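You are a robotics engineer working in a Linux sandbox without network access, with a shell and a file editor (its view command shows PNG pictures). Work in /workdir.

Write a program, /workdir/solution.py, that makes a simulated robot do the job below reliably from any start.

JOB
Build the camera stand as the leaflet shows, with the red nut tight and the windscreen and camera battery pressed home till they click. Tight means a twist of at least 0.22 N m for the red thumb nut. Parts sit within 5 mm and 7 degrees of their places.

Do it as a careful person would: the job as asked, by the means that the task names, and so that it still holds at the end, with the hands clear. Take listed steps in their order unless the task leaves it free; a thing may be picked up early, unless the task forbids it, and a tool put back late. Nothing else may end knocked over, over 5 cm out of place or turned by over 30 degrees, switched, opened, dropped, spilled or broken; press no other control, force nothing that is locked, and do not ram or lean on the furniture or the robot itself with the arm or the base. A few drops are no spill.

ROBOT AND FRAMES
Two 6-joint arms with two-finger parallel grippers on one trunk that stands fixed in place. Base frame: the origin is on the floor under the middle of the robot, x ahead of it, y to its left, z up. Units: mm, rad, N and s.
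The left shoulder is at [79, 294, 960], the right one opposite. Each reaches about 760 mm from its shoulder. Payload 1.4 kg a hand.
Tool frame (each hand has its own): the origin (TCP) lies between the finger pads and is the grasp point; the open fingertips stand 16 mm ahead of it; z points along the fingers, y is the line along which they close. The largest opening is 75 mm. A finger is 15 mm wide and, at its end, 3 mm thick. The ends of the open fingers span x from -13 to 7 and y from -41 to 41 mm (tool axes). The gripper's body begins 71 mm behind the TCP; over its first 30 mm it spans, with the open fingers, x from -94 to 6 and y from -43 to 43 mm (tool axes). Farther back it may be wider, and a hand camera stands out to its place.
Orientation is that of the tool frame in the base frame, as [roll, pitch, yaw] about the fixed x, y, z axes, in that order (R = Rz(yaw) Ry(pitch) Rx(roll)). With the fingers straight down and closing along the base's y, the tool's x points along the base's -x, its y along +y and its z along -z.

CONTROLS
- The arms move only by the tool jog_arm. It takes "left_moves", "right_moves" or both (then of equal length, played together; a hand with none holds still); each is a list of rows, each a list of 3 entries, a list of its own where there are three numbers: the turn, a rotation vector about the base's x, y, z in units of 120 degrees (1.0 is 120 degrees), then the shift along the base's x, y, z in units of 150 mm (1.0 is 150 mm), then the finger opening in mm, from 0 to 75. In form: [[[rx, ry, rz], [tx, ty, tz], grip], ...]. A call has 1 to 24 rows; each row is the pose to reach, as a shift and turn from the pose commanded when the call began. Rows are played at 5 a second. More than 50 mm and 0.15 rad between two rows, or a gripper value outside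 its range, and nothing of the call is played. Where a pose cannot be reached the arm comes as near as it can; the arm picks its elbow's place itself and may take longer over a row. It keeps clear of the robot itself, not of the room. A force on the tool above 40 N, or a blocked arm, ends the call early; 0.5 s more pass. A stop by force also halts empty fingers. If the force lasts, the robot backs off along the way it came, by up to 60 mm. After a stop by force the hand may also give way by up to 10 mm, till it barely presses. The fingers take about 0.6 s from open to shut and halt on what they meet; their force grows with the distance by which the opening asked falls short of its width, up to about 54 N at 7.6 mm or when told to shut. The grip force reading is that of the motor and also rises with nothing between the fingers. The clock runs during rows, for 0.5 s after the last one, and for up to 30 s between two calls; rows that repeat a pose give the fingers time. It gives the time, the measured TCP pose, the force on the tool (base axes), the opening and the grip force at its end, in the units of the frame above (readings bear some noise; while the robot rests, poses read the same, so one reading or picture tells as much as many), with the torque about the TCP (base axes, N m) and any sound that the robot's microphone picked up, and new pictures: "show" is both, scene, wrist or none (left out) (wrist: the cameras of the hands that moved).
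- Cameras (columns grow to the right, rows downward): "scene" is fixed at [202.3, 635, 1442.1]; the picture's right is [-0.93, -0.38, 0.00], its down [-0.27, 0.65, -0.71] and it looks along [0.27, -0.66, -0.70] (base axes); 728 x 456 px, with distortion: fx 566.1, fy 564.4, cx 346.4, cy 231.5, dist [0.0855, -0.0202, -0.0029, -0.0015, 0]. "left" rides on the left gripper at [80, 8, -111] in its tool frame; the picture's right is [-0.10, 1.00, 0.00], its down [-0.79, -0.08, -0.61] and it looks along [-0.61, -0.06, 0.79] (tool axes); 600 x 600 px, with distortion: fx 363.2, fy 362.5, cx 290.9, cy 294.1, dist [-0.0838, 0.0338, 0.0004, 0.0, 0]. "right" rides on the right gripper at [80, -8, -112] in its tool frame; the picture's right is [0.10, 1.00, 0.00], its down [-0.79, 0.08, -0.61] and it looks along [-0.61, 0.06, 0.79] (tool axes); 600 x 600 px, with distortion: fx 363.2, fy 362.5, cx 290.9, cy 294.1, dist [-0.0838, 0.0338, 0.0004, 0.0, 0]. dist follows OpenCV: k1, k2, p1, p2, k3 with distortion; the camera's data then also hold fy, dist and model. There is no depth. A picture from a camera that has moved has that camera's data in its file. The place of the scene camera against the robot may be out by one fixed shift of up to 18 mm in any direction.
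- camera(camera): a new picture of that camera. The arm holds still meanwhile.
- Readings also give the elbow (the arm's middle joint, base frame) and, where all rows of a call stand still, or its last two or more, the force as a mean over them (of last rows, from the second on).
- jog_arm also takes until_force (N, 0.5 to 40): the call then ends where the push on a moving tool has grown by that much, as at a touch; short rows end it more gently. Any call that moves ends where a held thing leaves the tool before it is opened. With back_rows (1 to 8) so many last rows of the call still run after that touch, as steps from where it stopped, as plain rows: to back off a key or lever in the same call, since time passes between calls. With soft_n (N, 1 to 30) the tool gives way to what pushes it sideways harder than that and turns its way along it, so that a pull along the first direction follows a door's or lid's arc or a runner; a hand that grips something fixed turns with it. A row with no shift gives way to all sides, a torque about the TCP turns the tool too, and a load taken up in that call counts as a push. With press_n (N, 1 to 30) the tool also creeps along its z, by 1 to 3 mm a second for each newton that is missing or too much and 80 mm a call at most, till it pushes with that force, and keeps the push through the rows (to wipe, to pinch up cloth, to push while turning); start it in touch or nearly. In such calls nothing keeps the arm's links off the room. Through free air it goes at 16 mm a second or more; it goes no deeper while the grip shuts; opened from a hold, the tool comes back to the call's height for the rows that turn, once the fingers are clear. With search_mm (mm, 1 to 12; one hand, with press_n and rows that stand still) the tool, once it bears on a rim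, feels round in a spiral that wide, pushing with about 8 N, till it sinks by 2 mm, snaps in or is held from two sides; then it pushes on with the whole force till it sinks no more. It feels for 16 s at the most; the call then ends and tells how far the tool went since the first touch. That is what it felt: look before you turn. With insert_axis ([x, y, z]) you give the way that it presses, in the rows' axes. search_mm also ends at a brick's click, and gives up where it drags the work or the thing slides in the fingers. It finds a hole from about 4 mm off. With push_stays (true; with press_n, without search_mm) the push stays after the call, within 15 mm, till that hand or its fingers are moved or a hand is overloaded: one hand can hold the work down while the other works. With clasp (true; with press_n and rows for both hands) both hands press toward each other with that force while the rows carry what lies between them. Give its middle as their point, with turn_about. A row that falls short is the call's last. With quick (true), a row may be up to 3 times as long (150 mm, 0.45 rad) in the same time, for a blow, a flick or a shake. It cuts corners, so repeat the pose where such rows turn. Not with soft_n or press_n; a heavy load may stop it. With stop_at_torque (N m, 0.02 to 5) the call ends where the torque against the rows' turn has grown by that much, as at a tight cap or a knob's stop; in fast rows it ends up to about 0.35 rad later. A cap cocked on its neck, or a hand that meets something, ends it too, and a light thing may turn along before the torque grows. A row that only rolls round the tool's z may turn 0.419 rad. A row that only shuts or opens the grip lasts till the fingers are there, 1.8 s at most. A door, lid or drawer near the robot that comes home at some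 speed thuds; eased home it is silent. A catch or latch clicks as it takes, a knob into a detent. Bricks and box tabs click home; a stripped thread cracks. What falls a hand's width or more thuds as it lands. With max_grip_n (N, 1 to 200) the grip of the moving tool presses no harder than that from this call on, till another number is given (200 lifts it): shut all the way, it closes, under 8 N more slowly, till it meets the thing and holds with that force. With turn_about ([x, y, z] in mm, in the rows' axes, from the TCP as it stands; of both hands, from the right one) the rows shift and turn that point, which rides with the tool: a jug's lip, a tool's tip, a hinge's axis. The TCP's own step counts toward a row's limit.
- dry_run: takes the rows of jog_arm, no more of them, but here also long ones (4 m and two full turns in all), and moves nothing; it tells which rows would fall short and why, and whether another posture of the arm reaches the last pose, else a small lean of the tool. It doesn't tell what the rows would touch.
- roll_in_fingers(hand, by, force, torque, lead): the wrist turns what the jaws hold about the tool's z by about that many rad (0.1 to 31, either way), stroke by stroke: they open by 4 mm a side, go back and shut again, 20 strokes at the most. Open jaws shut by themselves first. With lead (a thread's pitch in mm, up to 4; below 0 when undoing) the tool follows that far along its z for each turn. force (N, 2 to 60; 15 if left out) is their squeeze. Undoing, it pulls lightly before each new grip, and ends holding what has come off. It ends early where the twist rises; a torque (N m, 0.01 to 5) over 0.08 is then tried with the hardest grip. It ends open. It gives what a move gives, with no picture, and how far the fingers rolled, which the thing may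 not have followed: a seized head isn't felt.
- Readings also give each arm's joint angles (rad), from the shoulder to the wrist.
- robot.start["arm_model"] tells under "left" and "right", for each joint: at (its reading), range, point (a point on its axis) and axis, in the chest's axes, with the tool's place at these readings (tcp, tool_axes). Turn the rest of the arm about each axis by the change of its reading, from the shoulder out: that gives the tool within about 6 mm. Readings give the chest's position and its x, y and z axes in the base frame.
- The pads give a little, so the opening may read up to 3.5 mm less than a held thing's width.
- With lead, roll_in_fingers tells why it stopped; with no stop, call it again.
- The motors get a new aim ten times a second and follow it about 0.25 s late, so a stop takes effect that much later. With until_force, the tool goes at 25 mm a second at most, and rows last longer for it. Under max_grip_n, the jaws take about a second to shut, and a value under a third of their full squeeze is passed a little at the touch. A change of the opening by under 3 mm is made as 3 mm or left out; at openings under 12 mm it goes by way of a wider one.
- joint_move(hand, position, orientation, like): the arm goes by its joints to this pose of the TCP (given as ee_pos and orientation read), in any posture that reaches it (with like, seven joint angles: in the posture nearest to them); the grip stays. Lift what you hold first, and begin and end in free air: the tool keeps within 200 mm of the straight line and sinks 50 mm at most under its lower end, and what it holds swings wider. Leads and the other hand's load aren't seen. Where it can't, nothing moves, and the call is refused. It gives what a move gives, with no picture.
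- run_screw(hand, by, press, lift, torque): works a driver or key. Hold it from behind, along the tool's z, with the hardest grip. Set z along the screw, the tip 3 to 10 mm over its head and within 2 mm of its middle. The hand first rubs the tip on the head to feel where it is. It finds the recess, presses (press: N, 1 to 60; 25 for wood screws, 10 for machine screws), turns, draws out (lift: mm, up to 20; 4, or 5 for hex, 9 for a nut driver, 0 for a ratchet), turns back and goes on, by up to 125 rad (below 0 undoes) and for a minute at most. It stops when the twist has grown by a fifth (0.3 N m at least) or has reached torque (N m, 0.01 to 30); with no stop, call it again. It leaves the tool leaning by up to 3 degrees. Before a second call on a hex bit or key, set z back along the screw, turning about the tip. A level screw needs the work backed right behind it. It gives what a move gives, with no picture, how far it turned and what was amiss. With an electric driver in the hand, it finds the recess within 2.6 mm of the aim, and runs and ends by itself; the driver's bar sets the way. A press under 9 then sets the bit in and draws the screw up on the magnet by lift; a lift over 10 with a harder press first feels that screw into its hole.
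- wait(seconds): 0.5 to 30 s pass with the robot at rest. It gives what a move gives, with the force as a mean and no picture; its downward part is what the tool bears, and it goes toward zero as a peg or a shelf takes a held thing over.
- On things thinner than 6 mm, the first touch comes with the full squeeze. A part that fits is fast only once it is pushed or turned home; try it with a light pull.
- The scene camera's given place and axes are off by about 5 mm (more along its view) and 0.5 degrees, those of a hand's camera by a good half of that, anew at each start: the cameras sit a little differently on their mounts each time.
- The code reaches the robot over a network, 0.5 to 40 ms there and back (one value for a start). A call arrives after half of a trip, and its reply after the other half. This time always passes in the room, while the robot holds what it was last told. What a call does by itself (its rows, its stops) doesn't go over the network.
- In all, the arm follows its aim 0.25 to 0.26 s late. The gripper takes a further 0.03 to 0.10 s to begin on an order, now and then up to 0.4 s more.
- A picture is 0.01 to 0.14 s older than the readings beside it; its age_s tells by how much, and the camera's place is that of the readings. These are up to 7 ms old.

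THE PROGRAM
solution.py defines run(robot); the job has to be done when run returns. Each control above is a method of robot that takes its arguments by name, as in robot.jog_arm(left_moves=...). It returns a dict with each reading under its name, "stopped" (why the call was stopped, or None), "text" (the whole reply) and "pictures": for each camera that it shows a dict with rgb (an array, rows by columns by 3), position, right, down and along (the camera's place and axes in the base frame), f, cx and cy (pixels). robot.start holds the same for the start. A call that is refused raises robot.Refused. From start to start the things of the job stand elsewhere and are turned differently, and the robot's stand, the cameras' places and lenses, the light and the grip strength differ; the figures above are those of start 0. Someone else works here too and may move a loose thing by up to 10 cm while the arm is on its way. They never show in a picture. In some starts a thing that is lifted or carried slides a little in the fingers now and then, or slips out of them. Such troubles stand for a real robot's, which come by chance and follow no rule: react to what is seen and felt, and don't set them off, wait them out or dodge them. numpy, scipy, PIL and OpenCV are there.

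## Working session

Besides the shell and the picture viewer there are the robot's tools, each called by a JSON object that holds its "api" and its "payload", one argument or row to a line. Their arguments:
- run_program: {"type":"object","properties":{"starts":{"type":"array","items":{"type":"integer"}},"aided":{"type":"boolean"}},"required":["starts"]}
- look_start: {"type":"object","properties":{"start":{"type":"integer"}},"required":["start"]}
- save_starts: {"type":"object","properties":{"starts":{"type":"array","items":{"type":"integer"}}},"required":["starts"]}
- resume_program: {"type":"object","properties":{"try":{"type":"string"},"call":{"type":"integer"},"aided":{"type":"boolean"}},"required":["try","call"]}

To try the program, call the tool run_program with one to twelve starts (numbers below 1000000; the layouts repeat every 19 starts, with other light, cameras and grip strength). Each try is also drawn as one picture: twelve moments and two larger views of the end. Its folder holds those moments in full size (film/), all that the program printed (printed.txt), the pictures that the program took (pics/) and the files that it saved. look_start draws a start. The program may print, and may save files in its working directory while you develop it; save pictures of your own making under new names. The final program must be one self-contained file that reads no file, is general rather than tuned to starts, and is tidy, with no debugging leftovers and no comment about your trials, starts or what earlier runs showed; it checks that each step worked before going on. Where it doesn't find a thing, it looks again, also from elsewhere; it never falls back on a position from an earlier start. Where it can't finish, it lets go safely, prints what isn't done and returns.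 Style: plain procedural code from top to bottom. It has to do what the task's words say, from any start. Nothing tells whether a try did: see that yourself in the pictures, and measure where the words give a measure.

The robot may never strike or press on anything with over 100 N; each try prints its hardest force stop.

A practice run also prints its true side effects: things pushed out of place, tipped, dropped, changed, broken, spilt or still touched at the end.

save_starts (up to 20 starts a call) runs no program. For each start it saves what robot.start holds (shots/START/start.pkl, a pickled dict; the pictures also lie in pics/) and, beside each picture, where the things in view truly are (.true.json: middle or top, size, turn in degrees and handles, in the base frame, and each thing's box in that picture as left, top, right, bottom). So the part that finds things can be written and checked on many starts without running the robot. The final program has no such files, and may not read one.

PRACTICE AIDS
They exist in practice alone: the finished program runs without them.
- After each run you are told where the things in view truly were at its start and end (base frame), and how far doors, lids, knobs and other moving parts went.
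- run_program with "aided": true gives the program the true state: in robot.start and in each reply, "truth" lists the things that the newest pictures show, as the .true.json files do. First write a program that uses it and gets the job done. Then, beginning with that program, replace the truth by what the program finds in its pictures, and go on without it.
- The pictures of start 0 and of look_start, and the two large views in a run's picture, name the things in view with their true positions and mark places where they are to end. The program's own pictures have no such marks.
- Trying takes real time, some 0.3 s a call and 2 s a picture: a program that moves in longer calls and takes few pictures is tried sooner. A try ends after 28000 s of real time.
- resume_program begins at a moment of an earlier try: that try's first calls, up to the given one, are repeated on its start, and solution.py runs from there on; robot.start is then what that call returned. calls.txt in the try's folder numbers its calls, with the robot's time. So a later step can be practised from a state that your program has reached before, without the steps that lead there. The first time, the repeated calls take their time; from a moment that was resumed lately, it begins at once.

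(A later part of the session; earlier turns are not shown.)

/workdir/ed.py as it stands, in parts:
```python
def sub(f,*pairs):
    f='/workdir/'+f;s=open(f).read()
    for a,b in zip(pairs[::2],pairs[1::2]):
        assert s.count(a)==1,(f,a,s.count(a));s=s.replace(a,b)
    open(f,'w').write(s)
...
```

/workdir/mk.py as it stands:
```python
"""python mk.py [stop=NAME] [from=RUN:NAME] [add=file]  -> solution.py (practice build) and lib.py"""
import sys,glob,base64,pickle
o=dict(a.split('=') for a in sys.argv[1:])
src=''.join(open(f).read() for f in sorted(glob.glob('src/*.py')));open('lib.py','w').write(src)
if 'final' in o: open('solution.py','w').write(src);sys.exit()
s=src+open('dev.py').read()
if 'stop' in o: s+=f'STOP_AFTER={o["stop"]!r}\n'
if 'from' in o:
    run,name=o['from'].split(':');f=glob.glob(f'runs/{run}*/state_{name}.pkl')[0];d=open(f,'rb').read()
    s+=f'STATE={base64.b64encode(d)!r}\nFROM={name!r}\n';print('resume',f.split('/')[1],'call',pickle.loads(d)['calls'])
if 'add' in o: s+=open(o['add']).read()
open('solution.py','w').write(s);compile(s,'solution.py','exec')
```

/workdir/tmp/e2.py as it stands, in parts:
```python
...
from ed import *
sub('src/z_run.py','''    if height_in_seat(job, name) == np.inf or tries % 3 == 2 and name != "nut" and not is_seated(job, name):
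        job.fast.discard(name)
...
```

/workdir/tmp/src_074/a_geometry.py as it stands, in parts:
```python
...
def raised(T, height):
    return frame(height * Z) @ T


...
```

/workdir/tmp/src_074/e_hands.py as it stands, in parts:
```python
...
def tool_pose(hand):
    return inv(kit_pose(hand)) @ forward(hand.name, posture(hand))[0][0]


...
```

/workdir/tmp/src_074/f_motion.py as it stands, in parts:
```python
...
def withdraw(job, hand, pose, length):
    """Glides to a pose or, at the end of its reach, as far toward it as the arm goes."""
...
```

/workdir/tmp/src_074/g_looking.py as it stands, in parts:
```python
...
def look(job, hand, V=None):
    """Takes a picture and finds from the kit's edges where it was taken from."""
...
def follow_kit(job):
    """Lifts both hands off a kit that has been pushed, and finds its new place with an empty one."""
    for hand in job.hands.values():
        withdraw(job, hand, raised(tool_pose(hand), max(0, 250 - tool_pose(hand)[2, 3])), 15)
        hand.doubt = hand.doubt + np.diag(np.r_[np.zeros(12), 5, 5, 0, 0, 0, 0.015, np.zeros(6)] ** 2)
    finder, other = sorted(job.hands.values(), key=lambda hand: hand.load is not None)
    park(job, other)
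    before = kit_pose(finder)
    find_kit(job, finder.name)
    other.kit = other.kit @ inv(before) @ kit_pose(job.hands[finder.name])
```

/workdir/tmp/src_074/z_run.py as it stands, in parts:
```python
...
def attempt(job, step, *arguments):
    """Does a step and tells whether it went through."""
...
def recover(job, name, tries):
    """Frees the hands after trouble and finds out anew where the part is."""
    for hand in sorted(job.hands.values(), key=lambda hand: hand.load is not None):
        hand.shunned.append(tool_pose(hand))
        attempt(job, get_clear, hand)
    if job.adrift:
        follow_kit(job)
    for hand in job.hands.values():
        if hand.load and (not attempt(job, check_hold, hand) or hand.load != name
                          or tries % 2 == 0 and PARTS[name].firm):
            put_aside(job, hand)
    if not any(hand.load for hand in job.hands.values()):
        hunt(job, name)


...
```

```bash
cd /workdir; awk -F'[][ ]' '$2>=172 && $2<=214' runs/074_start336/log.txt | cut -c1-300 | head -90
```

```text
[174 362s] HOOK drag [10. 30.  0.]
[177 367s] o059 l kit0.23 (0.0 0.0 0.0|0.0 0.0 0.0) post 0.77/165 (1.4 -0.1 1.2|0.4 -1.4 0.2)
[179 370s] o060 l kit0.27 (0.0 0.0 0.0|0.0 0.0 0.0) post 0.74/183 (1.3 -0.0 1.8|-0.2 -1.1 -0.3)
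[179 370s] lifted post grip [ -1.1   0.2 109.1] foot 7.8
[179 370s] put_in post p[ 61.2   0.2 116.1] tilt46 az0
[180 373s]    > jog_arm left {} F [6.1, -1.7, -8.7] T [-0.02, -0.44, 0.39] w 19.6 59.2 | ['stops so far: 1, the hardest at 40 N', 'stopped in row 3 (left hand): the force on the tool passed its limit at 40 N (the readings are from after the stop); the commanded pose is now the measured one']
[180 373s] TROUBLE mount:2601 mount:2445 bring_home:2362 put_in:2230 travel:978 play:2523 play:850 Trouble('the left arm was stopped: stopped in row 3 (left hand): the force on the tool passed its limit at 40 N (the readings are from after the stop); the commanded pose is now the measured one')
[180 373s] STATE post1 180
[181 373s]    > jog_arm right {} F [-3.5, 1.1, -2.4] T [0.01, -0.08, 0.03] w 0.0 40.4 | ['stops so far: 1, the hardest at 40 N']
[182 375s]    > jog_arm right {'max_grip_n': 200} F [-1.6, 0.2, -0.7] T [-0.02, -0.02, -0.01] w 10.0 0.0 | ['stops so far: 1, the hardest at 40 N']
[183 376s]    > jog_arm right {} F [-4.4, 1.9, -4.3] T [-0.07, -0.22, -0.01] w 10.0 0.1 | ['stops so far: 1, the hardest at 40 N']
[184 377s]    > jog_arm left {} F [5.4, -2.6, -7.0] T [-0.04, -0.32, 0.38] w 19.6 59.2 | ['stops so far: 1, the hardest at 40 N']
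[185 380s]    > jog_arm left {} F [2.9, -3.1, -28.7] T [-0.06, -1.34, 0.99] w 19.8 58.4 | ['heard: thud', 'stops so far: 1, the hardest at 40 N']
[186 380s] TROUBLE check_hold:1943 <genexpr>:1943 observe:2548 observe:1869 Trouble('the stand plate does not show in its place')
[186 380s] put_aside post
[187 382s]    > jog_arm right {} F [1.4, 0.0, 1.7] T [0.04, 0.02, -0.01] w 10.0 0.0 | ['stops so far: 1, the hardest at 40 N']
[188 387s]    > jog_arm left {} F [-3.0, -11.7, 26.3] T [1.34, 0.88, 0.71] w 17.8 59.0 | ['stops so far: 1, the hardest at 40 N']
[189 390s]    > jog_arm left {'until_force': 15} F [-3.3, -4.4, 9.6] T [0.82, 0.07, 0.52] w 17.1 59.3 | ['stops so far: 2, the hardest at 41 N', 'stopped in row 9 (left hand): the force on the tool passed its limit at 41 N (the readings are from after the stop); the commanded pose is now the measure
[189 390s] let_go F [-3.3 -4.4  9.6] slack (0.0 0.0 0.0|0.0 0.0 0.0)
[190 391s]    > jog_arm left {'max_grip_n': 200} F [-5.2, -1.9, 2.5] T [-0.07, 0.04, 0.11] w 29.2 0.5 | ['stops so far: 2, the hardest at 41 N']
[191 392s]    > jog_arm left {} F [8.4, 1.7, -0.9] T [-0.03, -0.01, 0.04] w 29.2 0.1 | ['left hand out of reach, approached as far as the arm can: row 5 (row 5: joint 4 at its end (1 is at the shoulder); short by 8.0 mm and 0.0 rad)', 'stops so far: 2, the hardest at 41 N']
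[191 392s] TROUBLE mount:2601 mount:2439 recover:2430 put_aside:1989 let_go:1938 back_off:1932 withdraw:889 play:2523 play:852 Trouble('the left arm does not get through')
[191 392s] STATE post2 191
[192 393s]    > jog_arm left {} F [7.5, 2.2, -1.9] T [-0.01, -0.06, 0.02] w 29.2 0.1 | ['stops so far: 2, the hardest at 41 N']
[193 395s]    > jog_arm left {'max_grip_n': 200} F [2.8, 1.0, 0.4] T [0.01, 0.01, -0.03] w 38.2 0.1 | ['stops so far: 2, the hardest at 41 N']
[194 396s]    > jog_arm left {} F [8.2, 3.1, -0.5] T [0.02, 0.0, -0.01] w 38.2 0.1 | ['left hand out of reach, approached as far as the arm can: row 2 (row 2: joint 4 at its end (1 is at the shoulder); short by 9.0 mm and 0.0 rad)', 'stops so far: 2, the hardest at 41 N']
[194 396s] TROUBLE get_clear:2417 back_off:1932 withdraw:889 play:2523 play:852 Trouble('the left arm does not get through')
[195 396s]    > jog_arm right {} F [5.6, -1.8, 3.3] T [0.04, 0.01, -0.02] w 10.0 0.1 | ['stops so far: 2, the hardest at 41 N']
[196 397s]    > jog_arm left {} F [4.9, 0.7, -2.0] T [-0.02, -0.09, -0.05] w 38.2 0.0 | ['left hand out of reach, approached as far as the arm can: row 2 (row 2: joint 4 at its end (1 is at the shoulder); short by 14.0 mm and 0.0 rad)', 'stops so far: 2, the hardest at 41 N']
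[196 397s] TROUBLE mount:2601 mount:2439 recover:2426 follow_kit:2653 follow_kit:1160 withdraw:889 play:2523 play:852 Trouble('the left arm does not get through')
[196 397s] STATE post3 196
[197 398s]    > jog_arm left {} F [5.5, 1.4, -2.1] T [-0.04, -0.13, 0.0] w 38.2 0.1 | ['stops so far: 2, the hardest at 41 N']
[198 399s]    > jog_arm left {'max_grip_n': 200} F [1.1, 0.1, 0.6] T [0.02, -0.02, 0.01] w 47.2 0.1 | ['stops so far: 2, the hardest at 41 N']
[199 400s]    > jog_arm left {} F [8.4, 1.7, -0.3] T [-0.02, 0.03, 0.0] w 47.2 0.1 | ['left hand out of reach, approached as far as the arm can: row 2 (row 2: joint 4 at its end (1 is at the shoulder); short by 9.0 mm and 0.0 rad)', 'stops so far: 2, the hardest at 41 N']
[199 400s] TROUBLE get_clear:2417 back_off:1932 withdraw:889 play:2523 play:852 Trouble('the left arm does not get through')
[200 401s]    > jog_arm right {} F [2.6, -2.1, 2.5] T [0.02, 0.06, -0.02] w 10.0 0.1 | ['stops so far: 2, the hardest at 41 N']
[201 402s]    > jog_arm left {} F [9.7, 3.2, -0.4] T [-0.06, 0.01, -0.01] w 47.2 0.0 | ['left hand out of reach, approached as far as the arm can: row 2 (row 2: joint 4 at its end (1 is at the shoulder); short by 14.0 mm and 0.0 rad)', 'stops so far: 2, the hardest at 41 N']
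[201 402s] TROUBLE mount:2601 mount:2439 recover:2426 follow_kit:2653 follow_kit:1160 withdraw:889 play:2523 play:852 Trouble('the left arm does not get through')
[201 402s] STATE post4 201
[202 403s]    > jog_arm left {} F [8.2, 2.7, -0.7] T [0.01, -0.01, 0.0] w 47.2 0.1 | ['stops so far: 2, the hardest at 41 N']
[203 403s]    > jog_arm right {} F [0.5, -0.9, 0.1] T [-0.04, -0.05, 0.02] w 10.0 0.1 | ['stops so far: 2, the hardest at 41 N']
[204 404s]    > jog_arm left {} F [0.0, 0.0, -1.2] T [0.0, -0.02, -0.03] w 47.2 0.1 | ['left hand out of reach, approached as far as the arm can: row 2 (row 2: joint 4 at its end (1 is at the shoulder); short by 14.0 mm and 0.017 rad)', 'stops so far: 2, the hardest at 41 N']
[204 404s] TROUBLE mount:2601 mount:2439 recover:2426 follow_kit:2653 follow_kit:1160 withdraw:889 play:2523 play:852 Trouble('the left arm does not get through')
[204 404s] STATE post5 204
[205 405s]    > jog_arm left {} F [0.8, 0.9, -1.5] T [0.03, -0.01, -0.03] w 47.2 0.0 | ['stops so far: 2, the hardest at 41 N']
[206 406s]    > jog_arm right {} F [4.3, -2.4, 3.8] T [-0.03, 0.02, 0.01] w 10.0 0.1 | ['stops so far: 2, the hardest at 41 N']
[207 407s]    > jog_arm left {} F [9.1, 3.1, 0.1] T [-0.01, 0.0, -0.02] w 47.2 0.1 | ['left hand out of reach, approached as far as the arm can: row 2 (row 2: joint 4 at its end (1 is at the shoulder); short by 15.0 mm and 0.017 rad)', 'stops so far: 2, the hardest at 41 N']
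[207 407s] TROUBLE mount:2601 mount:2439 recover:2426 follow_kit:2653 follow_kit:1160 withdraw:889 play:2523 play:852 Trouble('the left arm does not get through')
[207 407s] STATE post6 207
[208 408s]    > jog_arm left {} F [7.9, 2.9, -0.9] T [0.02, 0.01, 0.02] w 47.2 0.0 | ['stops so far: 2, the hardest at 41 N']
[209 408s]    > jog_arm right {} F [1.3, -1.5, -0.5] T [-0.03, 0.03, -0.01] w 10.0 0.0 | ['stops so far: 2, the hardest at 41 N']
[210 409s]    > jog_arm left {} F [6.1, 2.7, 0.6] T [0.04, 0.03, 0.01] w 47.2 0.0 | ['left hand out of reach, approached as far as the arm can: row 2 (row 2: joint 4 at its end (1 is at the shoulder); short by 16.0 mm and 0.017 rad)', 'stops so far: 2, the hardest at 41 N']
[211 410s]    > jog_arm right {} F [2.2, -2.2, 1.3] T [-0.01, -0.01, 0.02] w 10.0 0.0 | ['stops so far: 2, the hardest at 41 N']
[212 413s]    > jog_arm left {} F [3.1, -0.2, 0.2] T [-0.01, 0.01, 0.02] w 75.0 0.0 | ['stops so far: 2, the hardest at 41 N']
[213 413s] follow_kit (-51.1 36.2 0.1|-0.0 -0.0 9.0) (-47.9 31.1 -0.2|-0.1 -0.1 9.0)
[213 413s] hunt post
[214 418s]    > jog_arm left {} F [5.1, -1.1, 2.0] T [-0.03, 0.0, 0.01] w 75.0 0.0 | ['stops so far: 2, the hardest at 41 N']
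```

```bash
cd /workdir; python - <<'E'
from ed import sub
sub("src/z_run.py", '''        attempt(job, get_clear, hand)
    if job.adrift:
        follow_kit(job)
''', '''        attempt(job, get_clear, hand)
        if hand.load:
            look(job, hand)
    if job.adrift:
        follow_kit(job)
''')
sub("src/z_run.py", '"""Frees the hands after trouble and finds out anew where the part is."""', '"""Frees the hands after trouble and finds out anew where the kit and the part are."""')
sub("src/g_looking.py", "        withdraw(job, hand, raised(tool_pose(hand), max(0, 250 - tool_pose(hand)[2, 3])), 15)\n", "        attempt(job, withdraw, hand, raised(tool_pose(hand), max(0, 250 - tool_pose(hand)[2, 3])), 15)\n")
E
grep -n "def attempt" -r src; grep -n "class Trouble" -A6 src/*.py; diff -r src tmp/src_067 | head -150
```

```text
src/z_run.py:34:def attempt(job, step, *arguments):
src/a_geometry.py:22:class Trouble(Exception):
src/a_geometry.py-23-    """A step did not go as it should."""
src/a_geometry.py-24-
src/a_geometry.py-25-
src/a_geometry.py-26-# ---------------------------------------------------------------- poses
src/a_geometry.py-27-
src/a_geometry.py-28-def frame(p=(0, 0, 0), R=None):
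diff -r src/b_models.py tmp/src_067/b_models.py
132c132
<                    thin=sides.min() < 6, slender=sides.max() > 4 * np.median(sides))
---
>                    thin=sides.min() < 6)
diff -r src/g_looking.py tmp/src_067/g_looking.py
58d57
<     job.adrift = job.adrift or best.seen > 200 and best.share < 0.45
141c140
<         trial.kit = hand.kit @ frame((*middle, 0)) @ spin(Z, heading) @ frame((-np.mean(GREEN[:2]), 0, 0))
---
>         trial.kit = kit_pose(hand) @ frame((*middle, 0)) @ spin(Z, heading) @ frame((-np.mean(GREEN[:2]), 0, 0))
166d164
<             job.adrift = False
169,180d166
< 
< 
< def follow_kit(job):
<     """Lifts both hands off a kit that has been pushed, and finds its new place with an empty one."""
<     for hand in job.hands.values():
<         attempt(job, withdraw, hand, raised(tool_pose(hand), max(0, 250 - tool_pose(hand)[2, 3])), 15)
<         hand.doubt = hand.doubt + np.diag(np.r_[np.zeros(12), 5, 5, 0, 0, 0, 0.015, np.zeros(6)] ** 2)
<     finder, other = sorted(job.hands.values(), key=lambda hand: hand.load is not None)
<     park(job, other)
<     before = kit_pose(finder)
<     find_kit(job, finder.name)
<     other.kit = other.kit @ inv(before) @ kit_pose(job.hands[finder.name])
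diff -r src/j_handling.py tmp/src_067/j_handling.py
32c32
<     """Puts a body where its edges fit best: at its own pose, a hint, somewhere near or, if held, slid or tilted."""
---
>     """Puts a body where its edges fit best: at its own pose, a hint, somewhere near or, if small and held, tilted."""
36,37d35
<     shifts = range(15, 75, 8) if b.hand and b.shape.slender and len(views) == 1 else ()
<     slid = [b.pose @ frame(-np.copysign(shift, body_pose(views[0], b)[2, 2]) * Z) for shift in shifts]
40c38
<     for k, pose in enumerate([b.pose, *hints, *slid, *tilted, *nearby]):
---
>     for k, pose in enumerate([b.pose, *hints, *tilted, *nearby]):
45c43
<         if k >= len(hints + slid) and best.share > (0.86 if k < len(hints + slid + tilted) else 0.72):
---
>         if k >= len(hints) and best.share > (0.86 if k < len(hints) + len(tilted) else 0.72):
53,54d50
<     if job.adrift:
<         raise Trouble("the stand plate does not show in its place")
178,192d173
< def lift_out(job, hand, height):
<     """Raises the held part by this much, and then by what is missing if it has slid down in the fingers."""
<     b = job.things[hand.load]
< 
<     def foot():
<         return carry(place_of(job, b), b.shape.corners)[:, 2].min()
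< 
<     goal = foot() + height
<     glide(job, hand, raised(tool_pose(hand), height), 6)
<     check_hold(job, hand)
<     if foot() < goal - 12:
<         withdraw(job, hand, raised(tool_pose(hand), goal - foot()), 6)
<         check_hold(job, hand)
< 
< 
212c193,194
<     lift_out(job, hand, lift)
---
>     glide(job, hand, raised(tool_pose(hand), lift), 6)
>     check_hold(job, hand)
diff -r src/z_run.py tmp/src_067/z_run.py
57c57
<     """Frees the hands after trouble and finds out anew where the kit and the part are."""
---
>     """Frees the hands after trouble and finds out anew where the part is."""
61,64d60
<         if hand.load:
<             look(job, hand)
<     if job.adrift:
<         follow_kit(job)
110c106
<                           things={}, lost={}, fast=set(), done=set(), heard="", adrift=False)
---
>                           things={}, lost={}, fast=set(), done=set(), heard="")
```

```bash
cd /workdir; python last.py 068 327 330; ls -la tmp/m.png
```

```text
-rw-r--r-- 1 agent agent 500931 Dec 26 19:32 tmp/m.png
```

View /workdir/tmp/m.png

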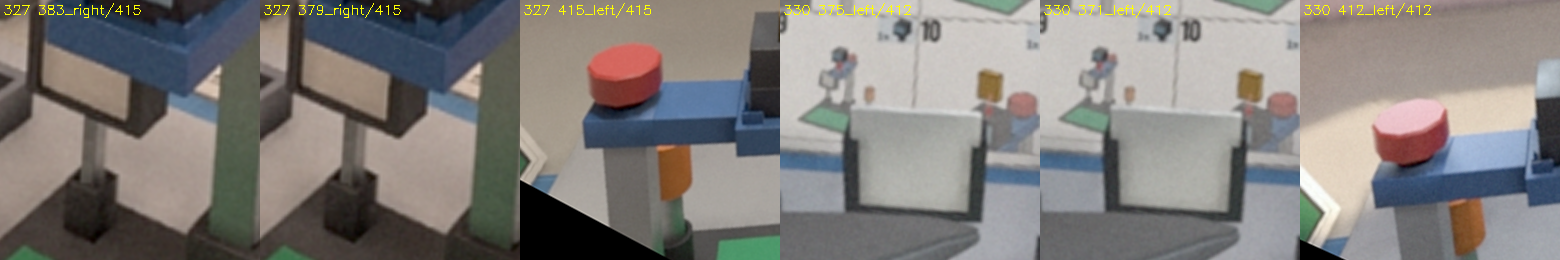

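```bash
cd /workdir; cp -r src tmp/src_075; python mk.py final=1; python lint.py; cp solution.py tmp/final_075.py; wc -l solution.py
```

```text
unused global run
attrs never read set()
no docstring []
2485 solution.py
```

{"api": "run_program", "payload": {
  "starts": [338,339,340,341,342,343,344,345,346,347,348,349]
}}

```text
start 338: the program ran to its end; ended at 917 s after 387 calls; force stops 0; side effects: none; picture: runs/075_start338/film.png
truly, at the start (base frame, mm): silver post middle [553.0, 225.0, 839.0], turned -90.0 degrees; blue camera arm middle [547.0, 338.0, 755.0], turned -91.0 degrees; black camera middle [358.0, -115.0, 776.0], turned -90.0 degrees; small lamp middle [589.0, -63.0, 757.0], turned -123.0 degrees; white diffuser middle [478.0, -205.0, 770.0], turned -90.0 degrees; silver microphone middle [568.0, -220.0, 789.0], turned -90.0 degrees; red thumb nut middle [453.0, 203.0, 756.0], turned 37.0 degrees; yellow camera battery middle [358.0, -306.0, 746.0], turned -145.0 degrees; orange windscreen middle [303.0, -38.0, 759.0], turned -49.0 degrees; stand plate middle [448.0, 50.0, 767.0], turned -90.0 degrees; grey kit board middle [458.0, 50.0, 755.0], turned -90.0 degrees
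truly, at the end (base frame, mm): silver post middle [509.0, 51.0, 847.0], turned -90.0 degrees; blue camera arm middle [463.0, 51.0, 923.0], turned -90.0 degrees; black camera middle [427.0, 52.0, 933.0], turned -90.0 degrees; small lamp middle [509.0, 126.0, 805.0], turned -90.0 degrees; white diffuser middle [503.0, 126.0, 845.0], turned -90.0 degrees; silver microphone middle [510.0, -26.0, 797.0], turned -45.0 degrees; red thumb nut middle [507.0, 51.0, 939.0], turned 45.0 degrees; yellow camera battery middle [427.0, 52.0, 959.0], turned -91.0 degrees; orange windscreen middle [510.0, -26.0, 836.0], turned 44.0 degrees
The camera stand is built.

start 339: the program ran to its end; ended at 908 s after 391 calls; force stops 0; side effects: none; picture: runs/075_start339/film.png
truly, at the start (base frame, mm): silver post middle [553.0, 175.0, 839.0], turned -90.0 degrees; blue camera arm middle [547.0, 284.0, 755.0], turned 97.0 degrees; black camera middle [292.0, 21.0, 774.0], turned -178.0 degrees; small lamp middle [581.0, -177.0, 757.0], turned -176.0 degrees; white diffuser middle [478.0, -255.0, 770.0], turned -90.0 degrees; silver microphone middle [568.0, -270.0, 789.0], turned -90.0 degrees; red thumb nut middle [417.0, 138.0, 756.0], turned -88.0 degrees; yellow camera battery middle [426.0, -234.0, 751.0], turned -35.0 degrees; orange windscreen middle [401.0, -142.0, 759.0], turned -19.0 degrees; stand plate middle [448.0, 0.0, 767.0], turned -90.0 degrees; grey kit board middle [458.0, 0.0, 755.0], turned -90.0 degrees
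truly, at the end (base frame, mm): silver post middle [509.0, 0.0, 847.0], turned -90.0 degrees; blue camera arm middle [463.0, 1.0, 923.0], turned -91.0 degrees; black camera middle [427.0, 1.0, 933.0], turned -91.0 degrees; small lamp middle [509.0, 76.0, 805.0], turned -90.0 degrees; white diffuser middle [503.0, 76.0, 845.0], turned -90.0 degrees; silver microphone middle [510.0, -76.0, 797.0], turned -89.0 degrees; red thumb nut middle [507.0, 0.0, 939.0], turned -107.0 degrees; yellow camera battery middle [427.0, 1.0, 959.0], turned -92.0 degrees; orange windscreen middle [510.0, -76.0, 836.0], turned -179.0 degrees
mount: the arm is not where it was
The camera stand is built.

start 340: the program ran to its end; ended at 1084 s after 458 calls; force stops 0; side effects: none; picture: runs/075_start340/film.png
truly, at the start (base frame, mm): silver post middle [553.0, 125.0, 839.0], turned -90.0 degrees; blue camera arm middle [497.0, 185.0, 755.0], turned 0.0 degrees; black camera middle [289.0, 42.0, 774.0], turned 11.0 degrees; small lamp middle [578.0, -230.0, 757.0], turned 177.0 degrees; white diffuser middle [478.0, -305.0, 770.0], turned -90.0 degrees; silver microphone middle [568.0, -320.0, 789.0], turned -90.0 degrees; red thumb nut middle [302.0, 101.0, 756.0], turned -36.0 degrees; yellow camera battery middle [565.0, -387.0, 746.0], turned 90.0 degrees; orange windscreen middle [459.0, -222.0, 759.0], turned 148.0 degrees; stand plate middle [448.0, -50.0, 767.0], turned -90.0 degrees; grey kit board middle [458.0, -50.0, 755.0], turned -90.0 degrees
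truly, at the end (base frame, mm): silver post middle [509.0, -49.0, 847.0], turned -90.0 degrees; blue camera arm middle [463.0, -48.0, 923.0], turned -91.0 degrees; black camera middle [428.0, -46.0, 933.0], turned -92.0 degrees; small lamp middle [510.0, 26.0, 805.0], turned -90.0 degrees; white diffuser middle [503.0, 27.0, 845.0], turned -90.0 degrees; silver microphone middle [510.0, -126.0, 797.0], turned -89.0 degrees; red thumb nut middle [507.0, -48.0, 939.0], turned -17.0 degrees; yellow camera battery middle [427.0, -46.0, 959.0], turned 88.0 degrees; orange windscreen middle [510.0, -126.0, 836.0], turned 59.0 degrees
The camera stand is built.

start 341: the program ran to its end; ended at 1074 s after 435 calls; force stops 0; side effects: none; picture: runs/075_start341/film.png
truly, at the start (base frame, mm): silver post middle [603.0, 175.0, 839.0], turned -90.0 degrees; blue camera arm middle [504.0, 239.0, 755.0], turned 155.0 degrees; black camera middle [372.0, -71.0, 774.0], turned -18.0 degrees; small lamp middle [638.0, 65.0, 757.0], turned -23.0 degrees; white diffuser middle [528.0, -255.0, 770.0], turned -90.0 degrees; silver microphone middle [618.0, -270.0, 789.0], turned -90.0 degrees; red thumb nut middle [542.0, 138.0, 756.0], turned -102.0 degrees; yellow camera battery middle [478.0, -209.0, 751.0], turned 34.0 degrees; orange windscreen middle [361.0, -173.0, 759.0], turned 150.0 degrees; stand plate middle [498.0, 0.0, 767.0], turned -90.0 degrees; grey kit board middle [508.0, 0.0, 755.0], turned -90.0 degrees
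truly, at the end (base frame, mm): silver post middle [559.0, 0.0, 847.0], turned -90.0 degrees; blue camera arm middle [513.0, 0.0, 923.0], turned -91.0 degrees; black camera middle [477.0, 0.0, 933.0], turned -91.0 degrees; small lamp middle [560.0, 76.0, 805.0], turned -90.0 degrees; white diffuser middle [553.0, 76.0, 845.0], turned -89.0 degrees; silver microphone middle [560.0, -76.0, 797.0], turned -72.0 degrees; red thumb nut middle [557.0, 0.0, 939.0], turned -93.0 degrees; yellow camera battery middle [477.0, 0.0, 960.0], turned 89.0 degrees; orange windscreen middle [560.0, -76.0, 836.0], turned 45.0 degrees
mount: the battery is not where it was
The camera stand is built.

start 342: the program ran to its end; ended at 1141 s after 459 calls; force stops 0; side effects: none; picture: runs/075_start342/film.png
truly, at the start (base frame, mm): silver post middle [603.0, 175.0, 839.0], turned -90.0 degrees; blue camera arm middle [507.0, 303.0, 755.0], turned -9.0 degrees; black camera middle [357.0, 54.0, 774.0], turned 93.0 degrees; small lamp middle [638.0, -52.0, 757.0], turned 3.0 degrees; white diffuser middle [528.0, -255.0, 770.0], turned -90.0 degrees; silver microphone middle [618.0, -270.0, 789.0], turned -90.0 degrees; red thumb nut middle [419.0, 189.0, 756.0], turned -26.0 degrees; yellow camera battery middle [569.0, -352.0, 746.0], turned -163.0 degrees; orange windscreen middle [337.0, -110.0, 760.0], turned -77.0 degrees; stand plate middle [498.0, 0.0, 767.0], turned -90.0 degrees; grey kit board middle [508.0, 0.0, 755.0], turned -90.0 degrees
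truly, at the end (base frame, mm): silver post middle [559.0, 0.0, 847.0], turned -90.0 degrees; blue camera arm middle [513.0, 0.0, 923.0], turned -90.0 degrees; black camera middle [477.0, 0.0, 933.0], turned -90.0 degrees; small lamp middle [560.0, 76.0, 805.0], turned -90.0 degrees; white diffuser middle [554.0, 76.0, 845.0], turned -89.0 degrees; silver microphone middle [560.0, -76.0, 797.0], turned -87.0 degrees; red thumb nut middle [558.0, 0.0, 939.0], turned 1.0 degrees; yellow camera battery middle [477.0, 0.0, 959.0], turned 91.0 degrees; orange windscreen middle [560.0, -76.0, 836.0], turned -171.0 degrees
mount: the nut is not where it was
mount: the camera slipped out of the left hand
The camera stand is built.

start 343: the program ran to its end; ended at 906 s after 372 calls; force stops 0; side effects: none; picture: runs/075_start343/film.png
truly, at the start (base frame, mm): silver post middle [553.0, 175.0, 839.0], turned -90.0 degrees; blue camera arm middle [508.0, 363.0, 753.0], turned -172.0 degrees; black camera middle [395.0, -182.0, 775.0], turned -6.0 degrees; small lamp middle [587.0, -120.0, 757.0], turned 35.0 degrees; white diffuser middle [478.0, -255.0, 770.0], turned -90.0 degrees; silver microphone middle [568.0, -270.0, 789.0], turned -90.0 degrees; red thumb nut middle [304.0, 15.0, 756.0], turned 109.0 degrees; yellow camera battery middle [455.0, -325.0, 748.0], turned -77.0 degrees; orange windscreen middle [314.0, -86.0, 759.0], turned -120.0 degrees; stand plate middle [448.0, 0.0, 767.0], turned -90.0 degrees; grey kit board middle [458.0, 0.0, 755.0], turned -90.0 degrees; stand leaflet middle [738.0, 0.0, 873.0], turned -90.0 degrees
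truly, at the end (base frame, mm): silver post middle [509.0, 0.0, 847.0], turned -90.0 degrees; blue camera arm middle [463.0, 0.0, 923.0], turned -90.0 degrees; black camera middle [427.0, 1.0, 933.0], turned -90.0 degrees; small lamp middle [509.0, 76.0, 805.0], turned -90.0 degrees; white diffuser middle [503.0, 76.0, 845.0], turned -91.0 degrees; silver microphone middle [510.0, -76.0, 797.0], turned -90.0 degrees; red thumb nut middle [507.0, 0.0, 939.0], turned 134.0 degrees; yellow camera battery middle [427.0, 1.0, 960.0], turned -90.0 degrees; orange windscreen middle [510.0, -76.0, 836.0], turned 84.0 degrees
The camera stand is built.

start 344: the program ran to its end; ended at 974 s after 400 calls; force stops 0; side effects: none; picture: runs/075_start344/film.png
truly, at the start (base frame, mm): silver post middle [603.0, 275.0, 839.0], turned -90.0 degrees; blue camera arm middle [577.0, 376.0, 755.0], turned -173.0 degrees; black camera middle [363.0, -56.0, 774.0], turned -101.0 degrees; small lamp middle [635.0, -12.0, 757.0], turned -26.0 degrees; white diffuser middle [528.0, -155.0, 770.0], turned -90.0 degrees; silver microphone middle [618.0, -170.0, 789.0], turned -90.0 degrees; red thumb nut middle [357.0, 239.0, 756.0], turned -43.0 degrees; yellow camera battery middle [498.0, -289.0, 746.0], turned 54.0 degrees; orange windscreen middle [364.0, 110.0, 759.0], turned 1.0 degrees; stand plate middle [498.0, 100.0, 767.0], turned -90.0 degrees; grey kit board middle [508.0, 100.0, 755.0], turned -90.0 degrees
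truly, at the end (base frame, mm): silver post middle [558.0, 100.0, 847.0], turned -90.0 degrees; blue camera arm middle [512.0, 100.0, 923.0], turned -90.0 degrees; black camera middle [477.0, 100.0, 933.0], turned -90.0 degrees; small lamp middle [559.0, 176.0, 805.0], turned -91.0 degrees; white diffuser middle [553.0, 176.0, 845.0], turned -91.0 degrees; silver microphone middle [560.0, 24.0, 797.0], turned -60.0 degrees; red thumb nut middle [557.0, 100.0, 939.0], turned -24.0 degrees; yellow camera battery middle [477.0, 100.0, 959.0], turned -90.0 degrees; orange windscreen middle [560.0, 24.0, 836.0], turned 44.0 degrees
The camera stand is built.

start 345: the program ran to its end; ended at 1071 s after 448 calls; force stops 0; side effects: none; picture: runs/075_start345/film.png
truly, at the start (base frame, mm): silver post middle [553.0, 275.0, 839.0], turned -90.0 degrees; blue camera arm middle [398.0, 380.0, 755.0], turned 92.0 degrees; black camera middle [392.0, -80.0, 775.0], turned 61.0 degrees; small lamp middle [569.0, 120.0, 757.0], turned 150.0 degrees; white diffuser middle [478.0, -155.0, 770.0], turned -90.0 degrees; silver microphone middle [568.0, -170.0, 789.0], turned -90.0 degrees; red thumb nut middle [427.0, 247.0, 756.0], turned 136.0 degrees; yellow camera battery middle [562.0, -276.0, 746.0], turned 118.0 degrees; orange windscreen middle [293.0, 59.0, 759.0], turned -147.0 degrees; stand plate middle [448.0, 100.0, 767.0], turned -90.0 degrees; grey kit board middle [458.0, 100.0, 755.0], turned -90.0 degrees; stand leaflet middle [751.0, 96.0, 873.0], turned -91.0 degrees
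truly, at the end (base frame, mm): silver post middle [509.0, 101.0, 847.0], turned -90.0 degrees; blue camera arm middle [463.0, 101.0, 923.0], turned -90.0 degrees; black camera middle [427.0, 102.0, 933.0], turned -90.0 degrees; small lamp middle [509.0, 176.0, 805.0], turned -88.0 degrees; white diffuser middle [502.0, 176.0, 845.0], turned -88.0 degrees; silver microphone middle [510.0, 24.0, 797.0], turned -85.0 degrees; red thumb nut middle [507.0, 101.0, 939.0], turned 126.0 degrees; yellow camera battery middle [427.0, 102.0, 959.0], turned 90.0 degrees; orange windscreen middle [510.0, 24.0, 836.0], turned -177.0 degrees; stand plate middle [448.0, 100.0, 767.0], turned -90.0 degrees
mount: the left hand did not get hold of the battery
The camera stand is built.

start 346: the program ran to its end; ended at 950 s after 411 calls; force stops 0; side effects: none; picture: runs/075_start346/film.png
truly, at the start (base frame, mm): silver post middle [553.0, 225.0, 839.0], turned -90.0 degrees; blue camera arm middle [476.0, 265.0, 755.0], turned -12.0 degrees; black camera middle [305.0, 123.0, 774.0], turned 52.0 degrees; small lamp middle [570.0, -60.0, 757.0], turned 79.0 degrees; white diffuser middle [478.0, -205.0, 770.0], turned -90.0 degrees; silver microphone middle [568.0, -220.0, 789.0], turned -90.0 degrees; red thumb nut middle [298.0, 224.0, 756.0], turned -122.0 degrees; yellow camera battery middle [376.0, -258.0, 751.0], turned 32.0 degrees; orange windscreen middle [326.0, -70.0, 759.0], turned -60.0 degrees; stand plate middle [448.0, 50.0, 767.0], turned -90.0 degrees; grey kit board middle [458.0, 50.0, 755.0], turned -90.0 degrees
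truly, at the end (base frame, mm): silver post middle [509.0, 50.0, 847.0], turned -90.0 degrees; blue camera arm middle [463.0, 50.0, 923.0], turned -90.0 degrees; black camera middle [427.0, 50.0, 933.0], turned -91.0 degrees; small lamp middle [509.0, 126.0, 805.0], turned -91.0 degrees; white diffuser middle [503.0, 126.0, 845.0], turned -91.0 degrees; silver microphone middle [510.0, -26.0, 797.0], turned -74.0 degrees; red thumb nut middle [507.0, 50.0, 939.0], turned -139.0 degrees; yellow camera battery middle [427.0, 50.0, 959.0], turned -91.0 degrees; orange windscreen middle [510.0, -26.0, 836.0], turned 44.0 degrees
mount: the arm is not where it was
The camera stand is built.

start 347: the program ran to its end; ended at 881 s after 377 calls; force stops 0; side effects: none; picture: runs/075_start347/film.png
truly, at the start (base frame, mm): silver post middle [603.0, 125.0, 839.0], turned -90.0 degrees; blue camera arm middle [553.0, 254.0, 755.0], turned 141.0 degrees; black camera middle [441.0, -211.0, 775.0], turned -26.0 degrees; small lamp middle [603.0, -230.0, 797.0], turned -90.0 degrees; white diffuser middle [528.0, -305.0, 770.0], turned -90.0 degrees; silver microphone middle [618.0, -320.0, 789.0], turned -90.0 degrees; red thumb nut middle [373.0, -107.0, 756.0], turned -105.0 degrees; yellow camera battery middle [464.0, -341.0, 751.0], turned 153.0 degrees; orange windscreen middle [354.0, -227.0, 759.0], turned -57.0 degrees; stand plate middle [498.0, -50.0, 767.0], turned -90.0 degrees; grey kit board middle [508.0, -50.0, 755.0], turned -90.0 degrees
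truly, at the end (base frame, mm): silver post middle [559.0, -50.0, 847.0], turned -90.0 degrees; blue camera arm middle [513.0, -49.0, 923.0], turned -91.0 degrees; black camera middle [477.0, -48.0, 933.0], turned -91.0 degrees; small lamp middle [559.0, 26.0, 805.0], turned -90.0 degrees; white diffuser middle [553.0, 26.0, 845.0], turned -91.0 degrees; silver microphone middle [560.0, -126.0, 797.0], turned -44.0 degrees; red thumb nut middle [557.0, -50.0, 939.0], turned -141.0 degrees; yellow camera battery middle [477.0, -48.0, 959.0], turned 89.0 degrees; orange windscreen middle [560.0, -126.0, 836.0], turned 174.0 degrees
The camera stand is built.

start 348: the program ran to its end; ended at 905 s after 380 calls; force stops 0; side effects: none; picture: runs/075_start348/film.png
truly, at the start (base frame, mm): silver post middle [553.0, 275.0, 839.0], turned -90.0 degrees; blue camera arm middle [408.0, 429.0, 754.0], turned -172.0 degrees; black camera middle [291.0, 38.0, 774.0], turned -161.0 degrees; small lamp middle [594.0, 152.0, 757.0], turned -13.0 degrees; white diffuser middle [478.0, -155.0, 770.0], turned -90.0 degrees; silver microphone middle [568.0, -170.0, 789.0], turned -90.0 degrees; red thumb nut middle [300.0, 191.0, 756.0], turned -31.0 degrees; yellow camera battery middle [369.0, -220.0, 749.0], turned 46.0 degrees; orange windscreen middle [299.0, 104.0, 759.0], turned 86.0 degrees; stand plate middle [448.0, 100.0, 767.0], turned -90.0 degrees; grey kit board middle [458.0, 100.0, 755.0], turned -90.0 degrees; stand leaflet middle [738.0, 100.0, 873.0], turned -90.0 degrees
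truly, at the end (base frame, mm): silver post middle [509.0, 100.0, 847.0], turned -90.0 degrees; blue camera arm middle [463.0, 101.0, 923.0], turned -91.0 degrees; black camera middle [427.0, 102.0, 933.0], turned -90.0 degrees; small lamp middle [509.0, 176.0, 805.0], turned -89.0 degrees; white diffuser middle [503.0, 175.0, 845.0], turned -89.0 degrees; silver microphone middle [510.0, 24.0, 797.0], turned -90.0 degrees; red thumb nut middle [507.0, 101.0, 939.0], turned -23.0 degrees; yellow camera battery middle [427.0, 102.0, 959.0], turned -89.0 degrees; orange windscreen middle [510.0, 24.0, 836.0], turned 44.0 degrees
The camera stand is built.

start 349: the program ran to its end; ended at 968 s after 414 calls; force stops 0; side effects: none; picture: runs/075_start349/film.png
truly, at the start (base frame, mm): silver post middle [553.0, 275.0, 839.0], turned -90.0 degrees; blue camera arm middle [421.0, 281.0, 755.0], turned -123.0 degrees; black camera middle [318.0, 63.0, 774.0], turned -115.0 degrees; small lamp middle [581.0, -29.0, 757.0], turned 49.0 degrees; white diffuser middle [478.0, -155.0, 770.0], turned -90.0 degrees; silver microphone middle [568.0, -170.0, 789.0], turned -90.0 degrees; red thumb nut middle [289.0, 131.0, 756.0], turned -81.0 degrees; yellow camera battery middle [420.0, -141.0, 751.0], turned 24.0 degrees; orange windscreen middle [323.0, -2.0, 759.0], turned 106.0 degrees; stand plate middle [448.0, 100.0, 767.0], turned -90.0 degrees; grey kit board middle [458.0, 100.0, 755.0], turned -90.0 degrees
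truly, at the end (base frame, mm): silver post middle [509.0, 100.0, 847.0], turned -90.0 degrees; blue camera arm middle [463.0, 100.0, 923.0], turned -90.0 degrees; black camera middle [427.0, 100.0, 933.0], turned -90.0 degrees; small lamp middle [510.0, 176.0, 805.0], turned -89.0 degrees; white diffuser middle [503.0, 176.0, 845.0], turned -89.0 degrees; silver microphone middle [510.0, 24.0, 797.0], turned -73.0 degrees; red thumb nut middle [507.0, 100.0, 939.0], turned -85.0 degrees; yellow camera battery middle [427.0, 99.0, 960.0], turned 90.0 degrees; orange windscreen middle [510.0, 24.0, 836.0], turned 132.0 degrees; stand plate middle [448.0, 100.0, 767.0], turned -90.0 degrees
The camera stand is built.
```

```bash
cd /workdir; ls runs/075_start342; tail -5 runs/075_start342/calls.txt | cut -c1-400; grep -c . runs/075_start342/calls.txt; grep -n "stop_at_torque" runs/075_start342/calls.txt | cut -c1-400 | tail -5; sed -n '/^def screw_down/,/^def [a-z_]*(job, name/p' src/k_fitting.py
```

```text
calls.txt
film
film.png
pics
printed.txt
solution.py
455 1131.0 s jog_arm
456 1131.0 s camera
457 1131.0 s camera
458 1135.9 s jog_arm
459 1141.3 s jog_arm
459
def screw_down(job):
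    """Turns the nut stroke by stroke, at last in small steps, till it takes well over the twist that is asked."""
    b, spread = job.things["nut"], (0.5, 0.5, 2, 1, 1, 8)
    hand, tilt, headings = widest_stroke(job)
    park(job, job.hands[OTHER[hand.name]])
    travel(job, hand, backed(round_nut(carry(b.pose, NUT_GRIP * Z), tilt, headings)[0], 30), NUT_OPENING)
    observe(job, [hand], {"nut": spread, "post": SEATED})
    glide(job, hand, round_nut(carry(b.pose, NUT_GRIP * Z), tilt, headings)[0], 5)
    idle, near, twist = [0.15], False, 0
    for stroke in range(int(3600 / np.ptp(headings))):
        poses = [reading_at(hand, T) for T in round_nut(carry(b.pose, NUT_GRIP * Z), tilt, headings)]
        hand.grip = 0
        if near:
            set_grip(job, hand, 0, max_grip_n=200)
            for pose in poses[1:]:
                play(job, hand, [pose] * 3)
                twist = twist_on(hand) - np.median(idle)
                if twist > TIGHT:
                    break
        else:
            near = play(job, hand, [hand.aim, *poses[1:], poses[-1]], may_stop=True, max_grip_n=25, stop_at_torque=0.15)
            idle.append(twist_on(hand))
            near = near or idle[-1] > np.median(idle) + 0.12
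        held = 28 < hand.width < 36
        if near:
            play(job, hand, [hand.read])
        if twist > TIGHT or not held:
            break
        hand.grip, k = NUT_OPENING, np.argmin([size(apart(hand.read, T))[1] for T in poses])
        play(job, hand, [hand.aim, *poses[k::-1], poses[0]], max_grip_n=200)
        b.pose = raised(b.pose, NUT_PITCH * (headings[k] - headings[0]) / 360)
        if stroke % 5 == 4:
            observe(job, [hand], {"nut": spread, "post": SEATED, "arm": SETTLING})
    hand.held_width = 34
    back_off(job, hand)
    observe(job, [hand], {"nut": spread, "post": SEATED, "arm": SETTLING})
    if not (held and twist > TIGHT):
        raise Trouble("the nut does not come tight")
    job.fast.add("nut")


def bring_home(job, name):
```

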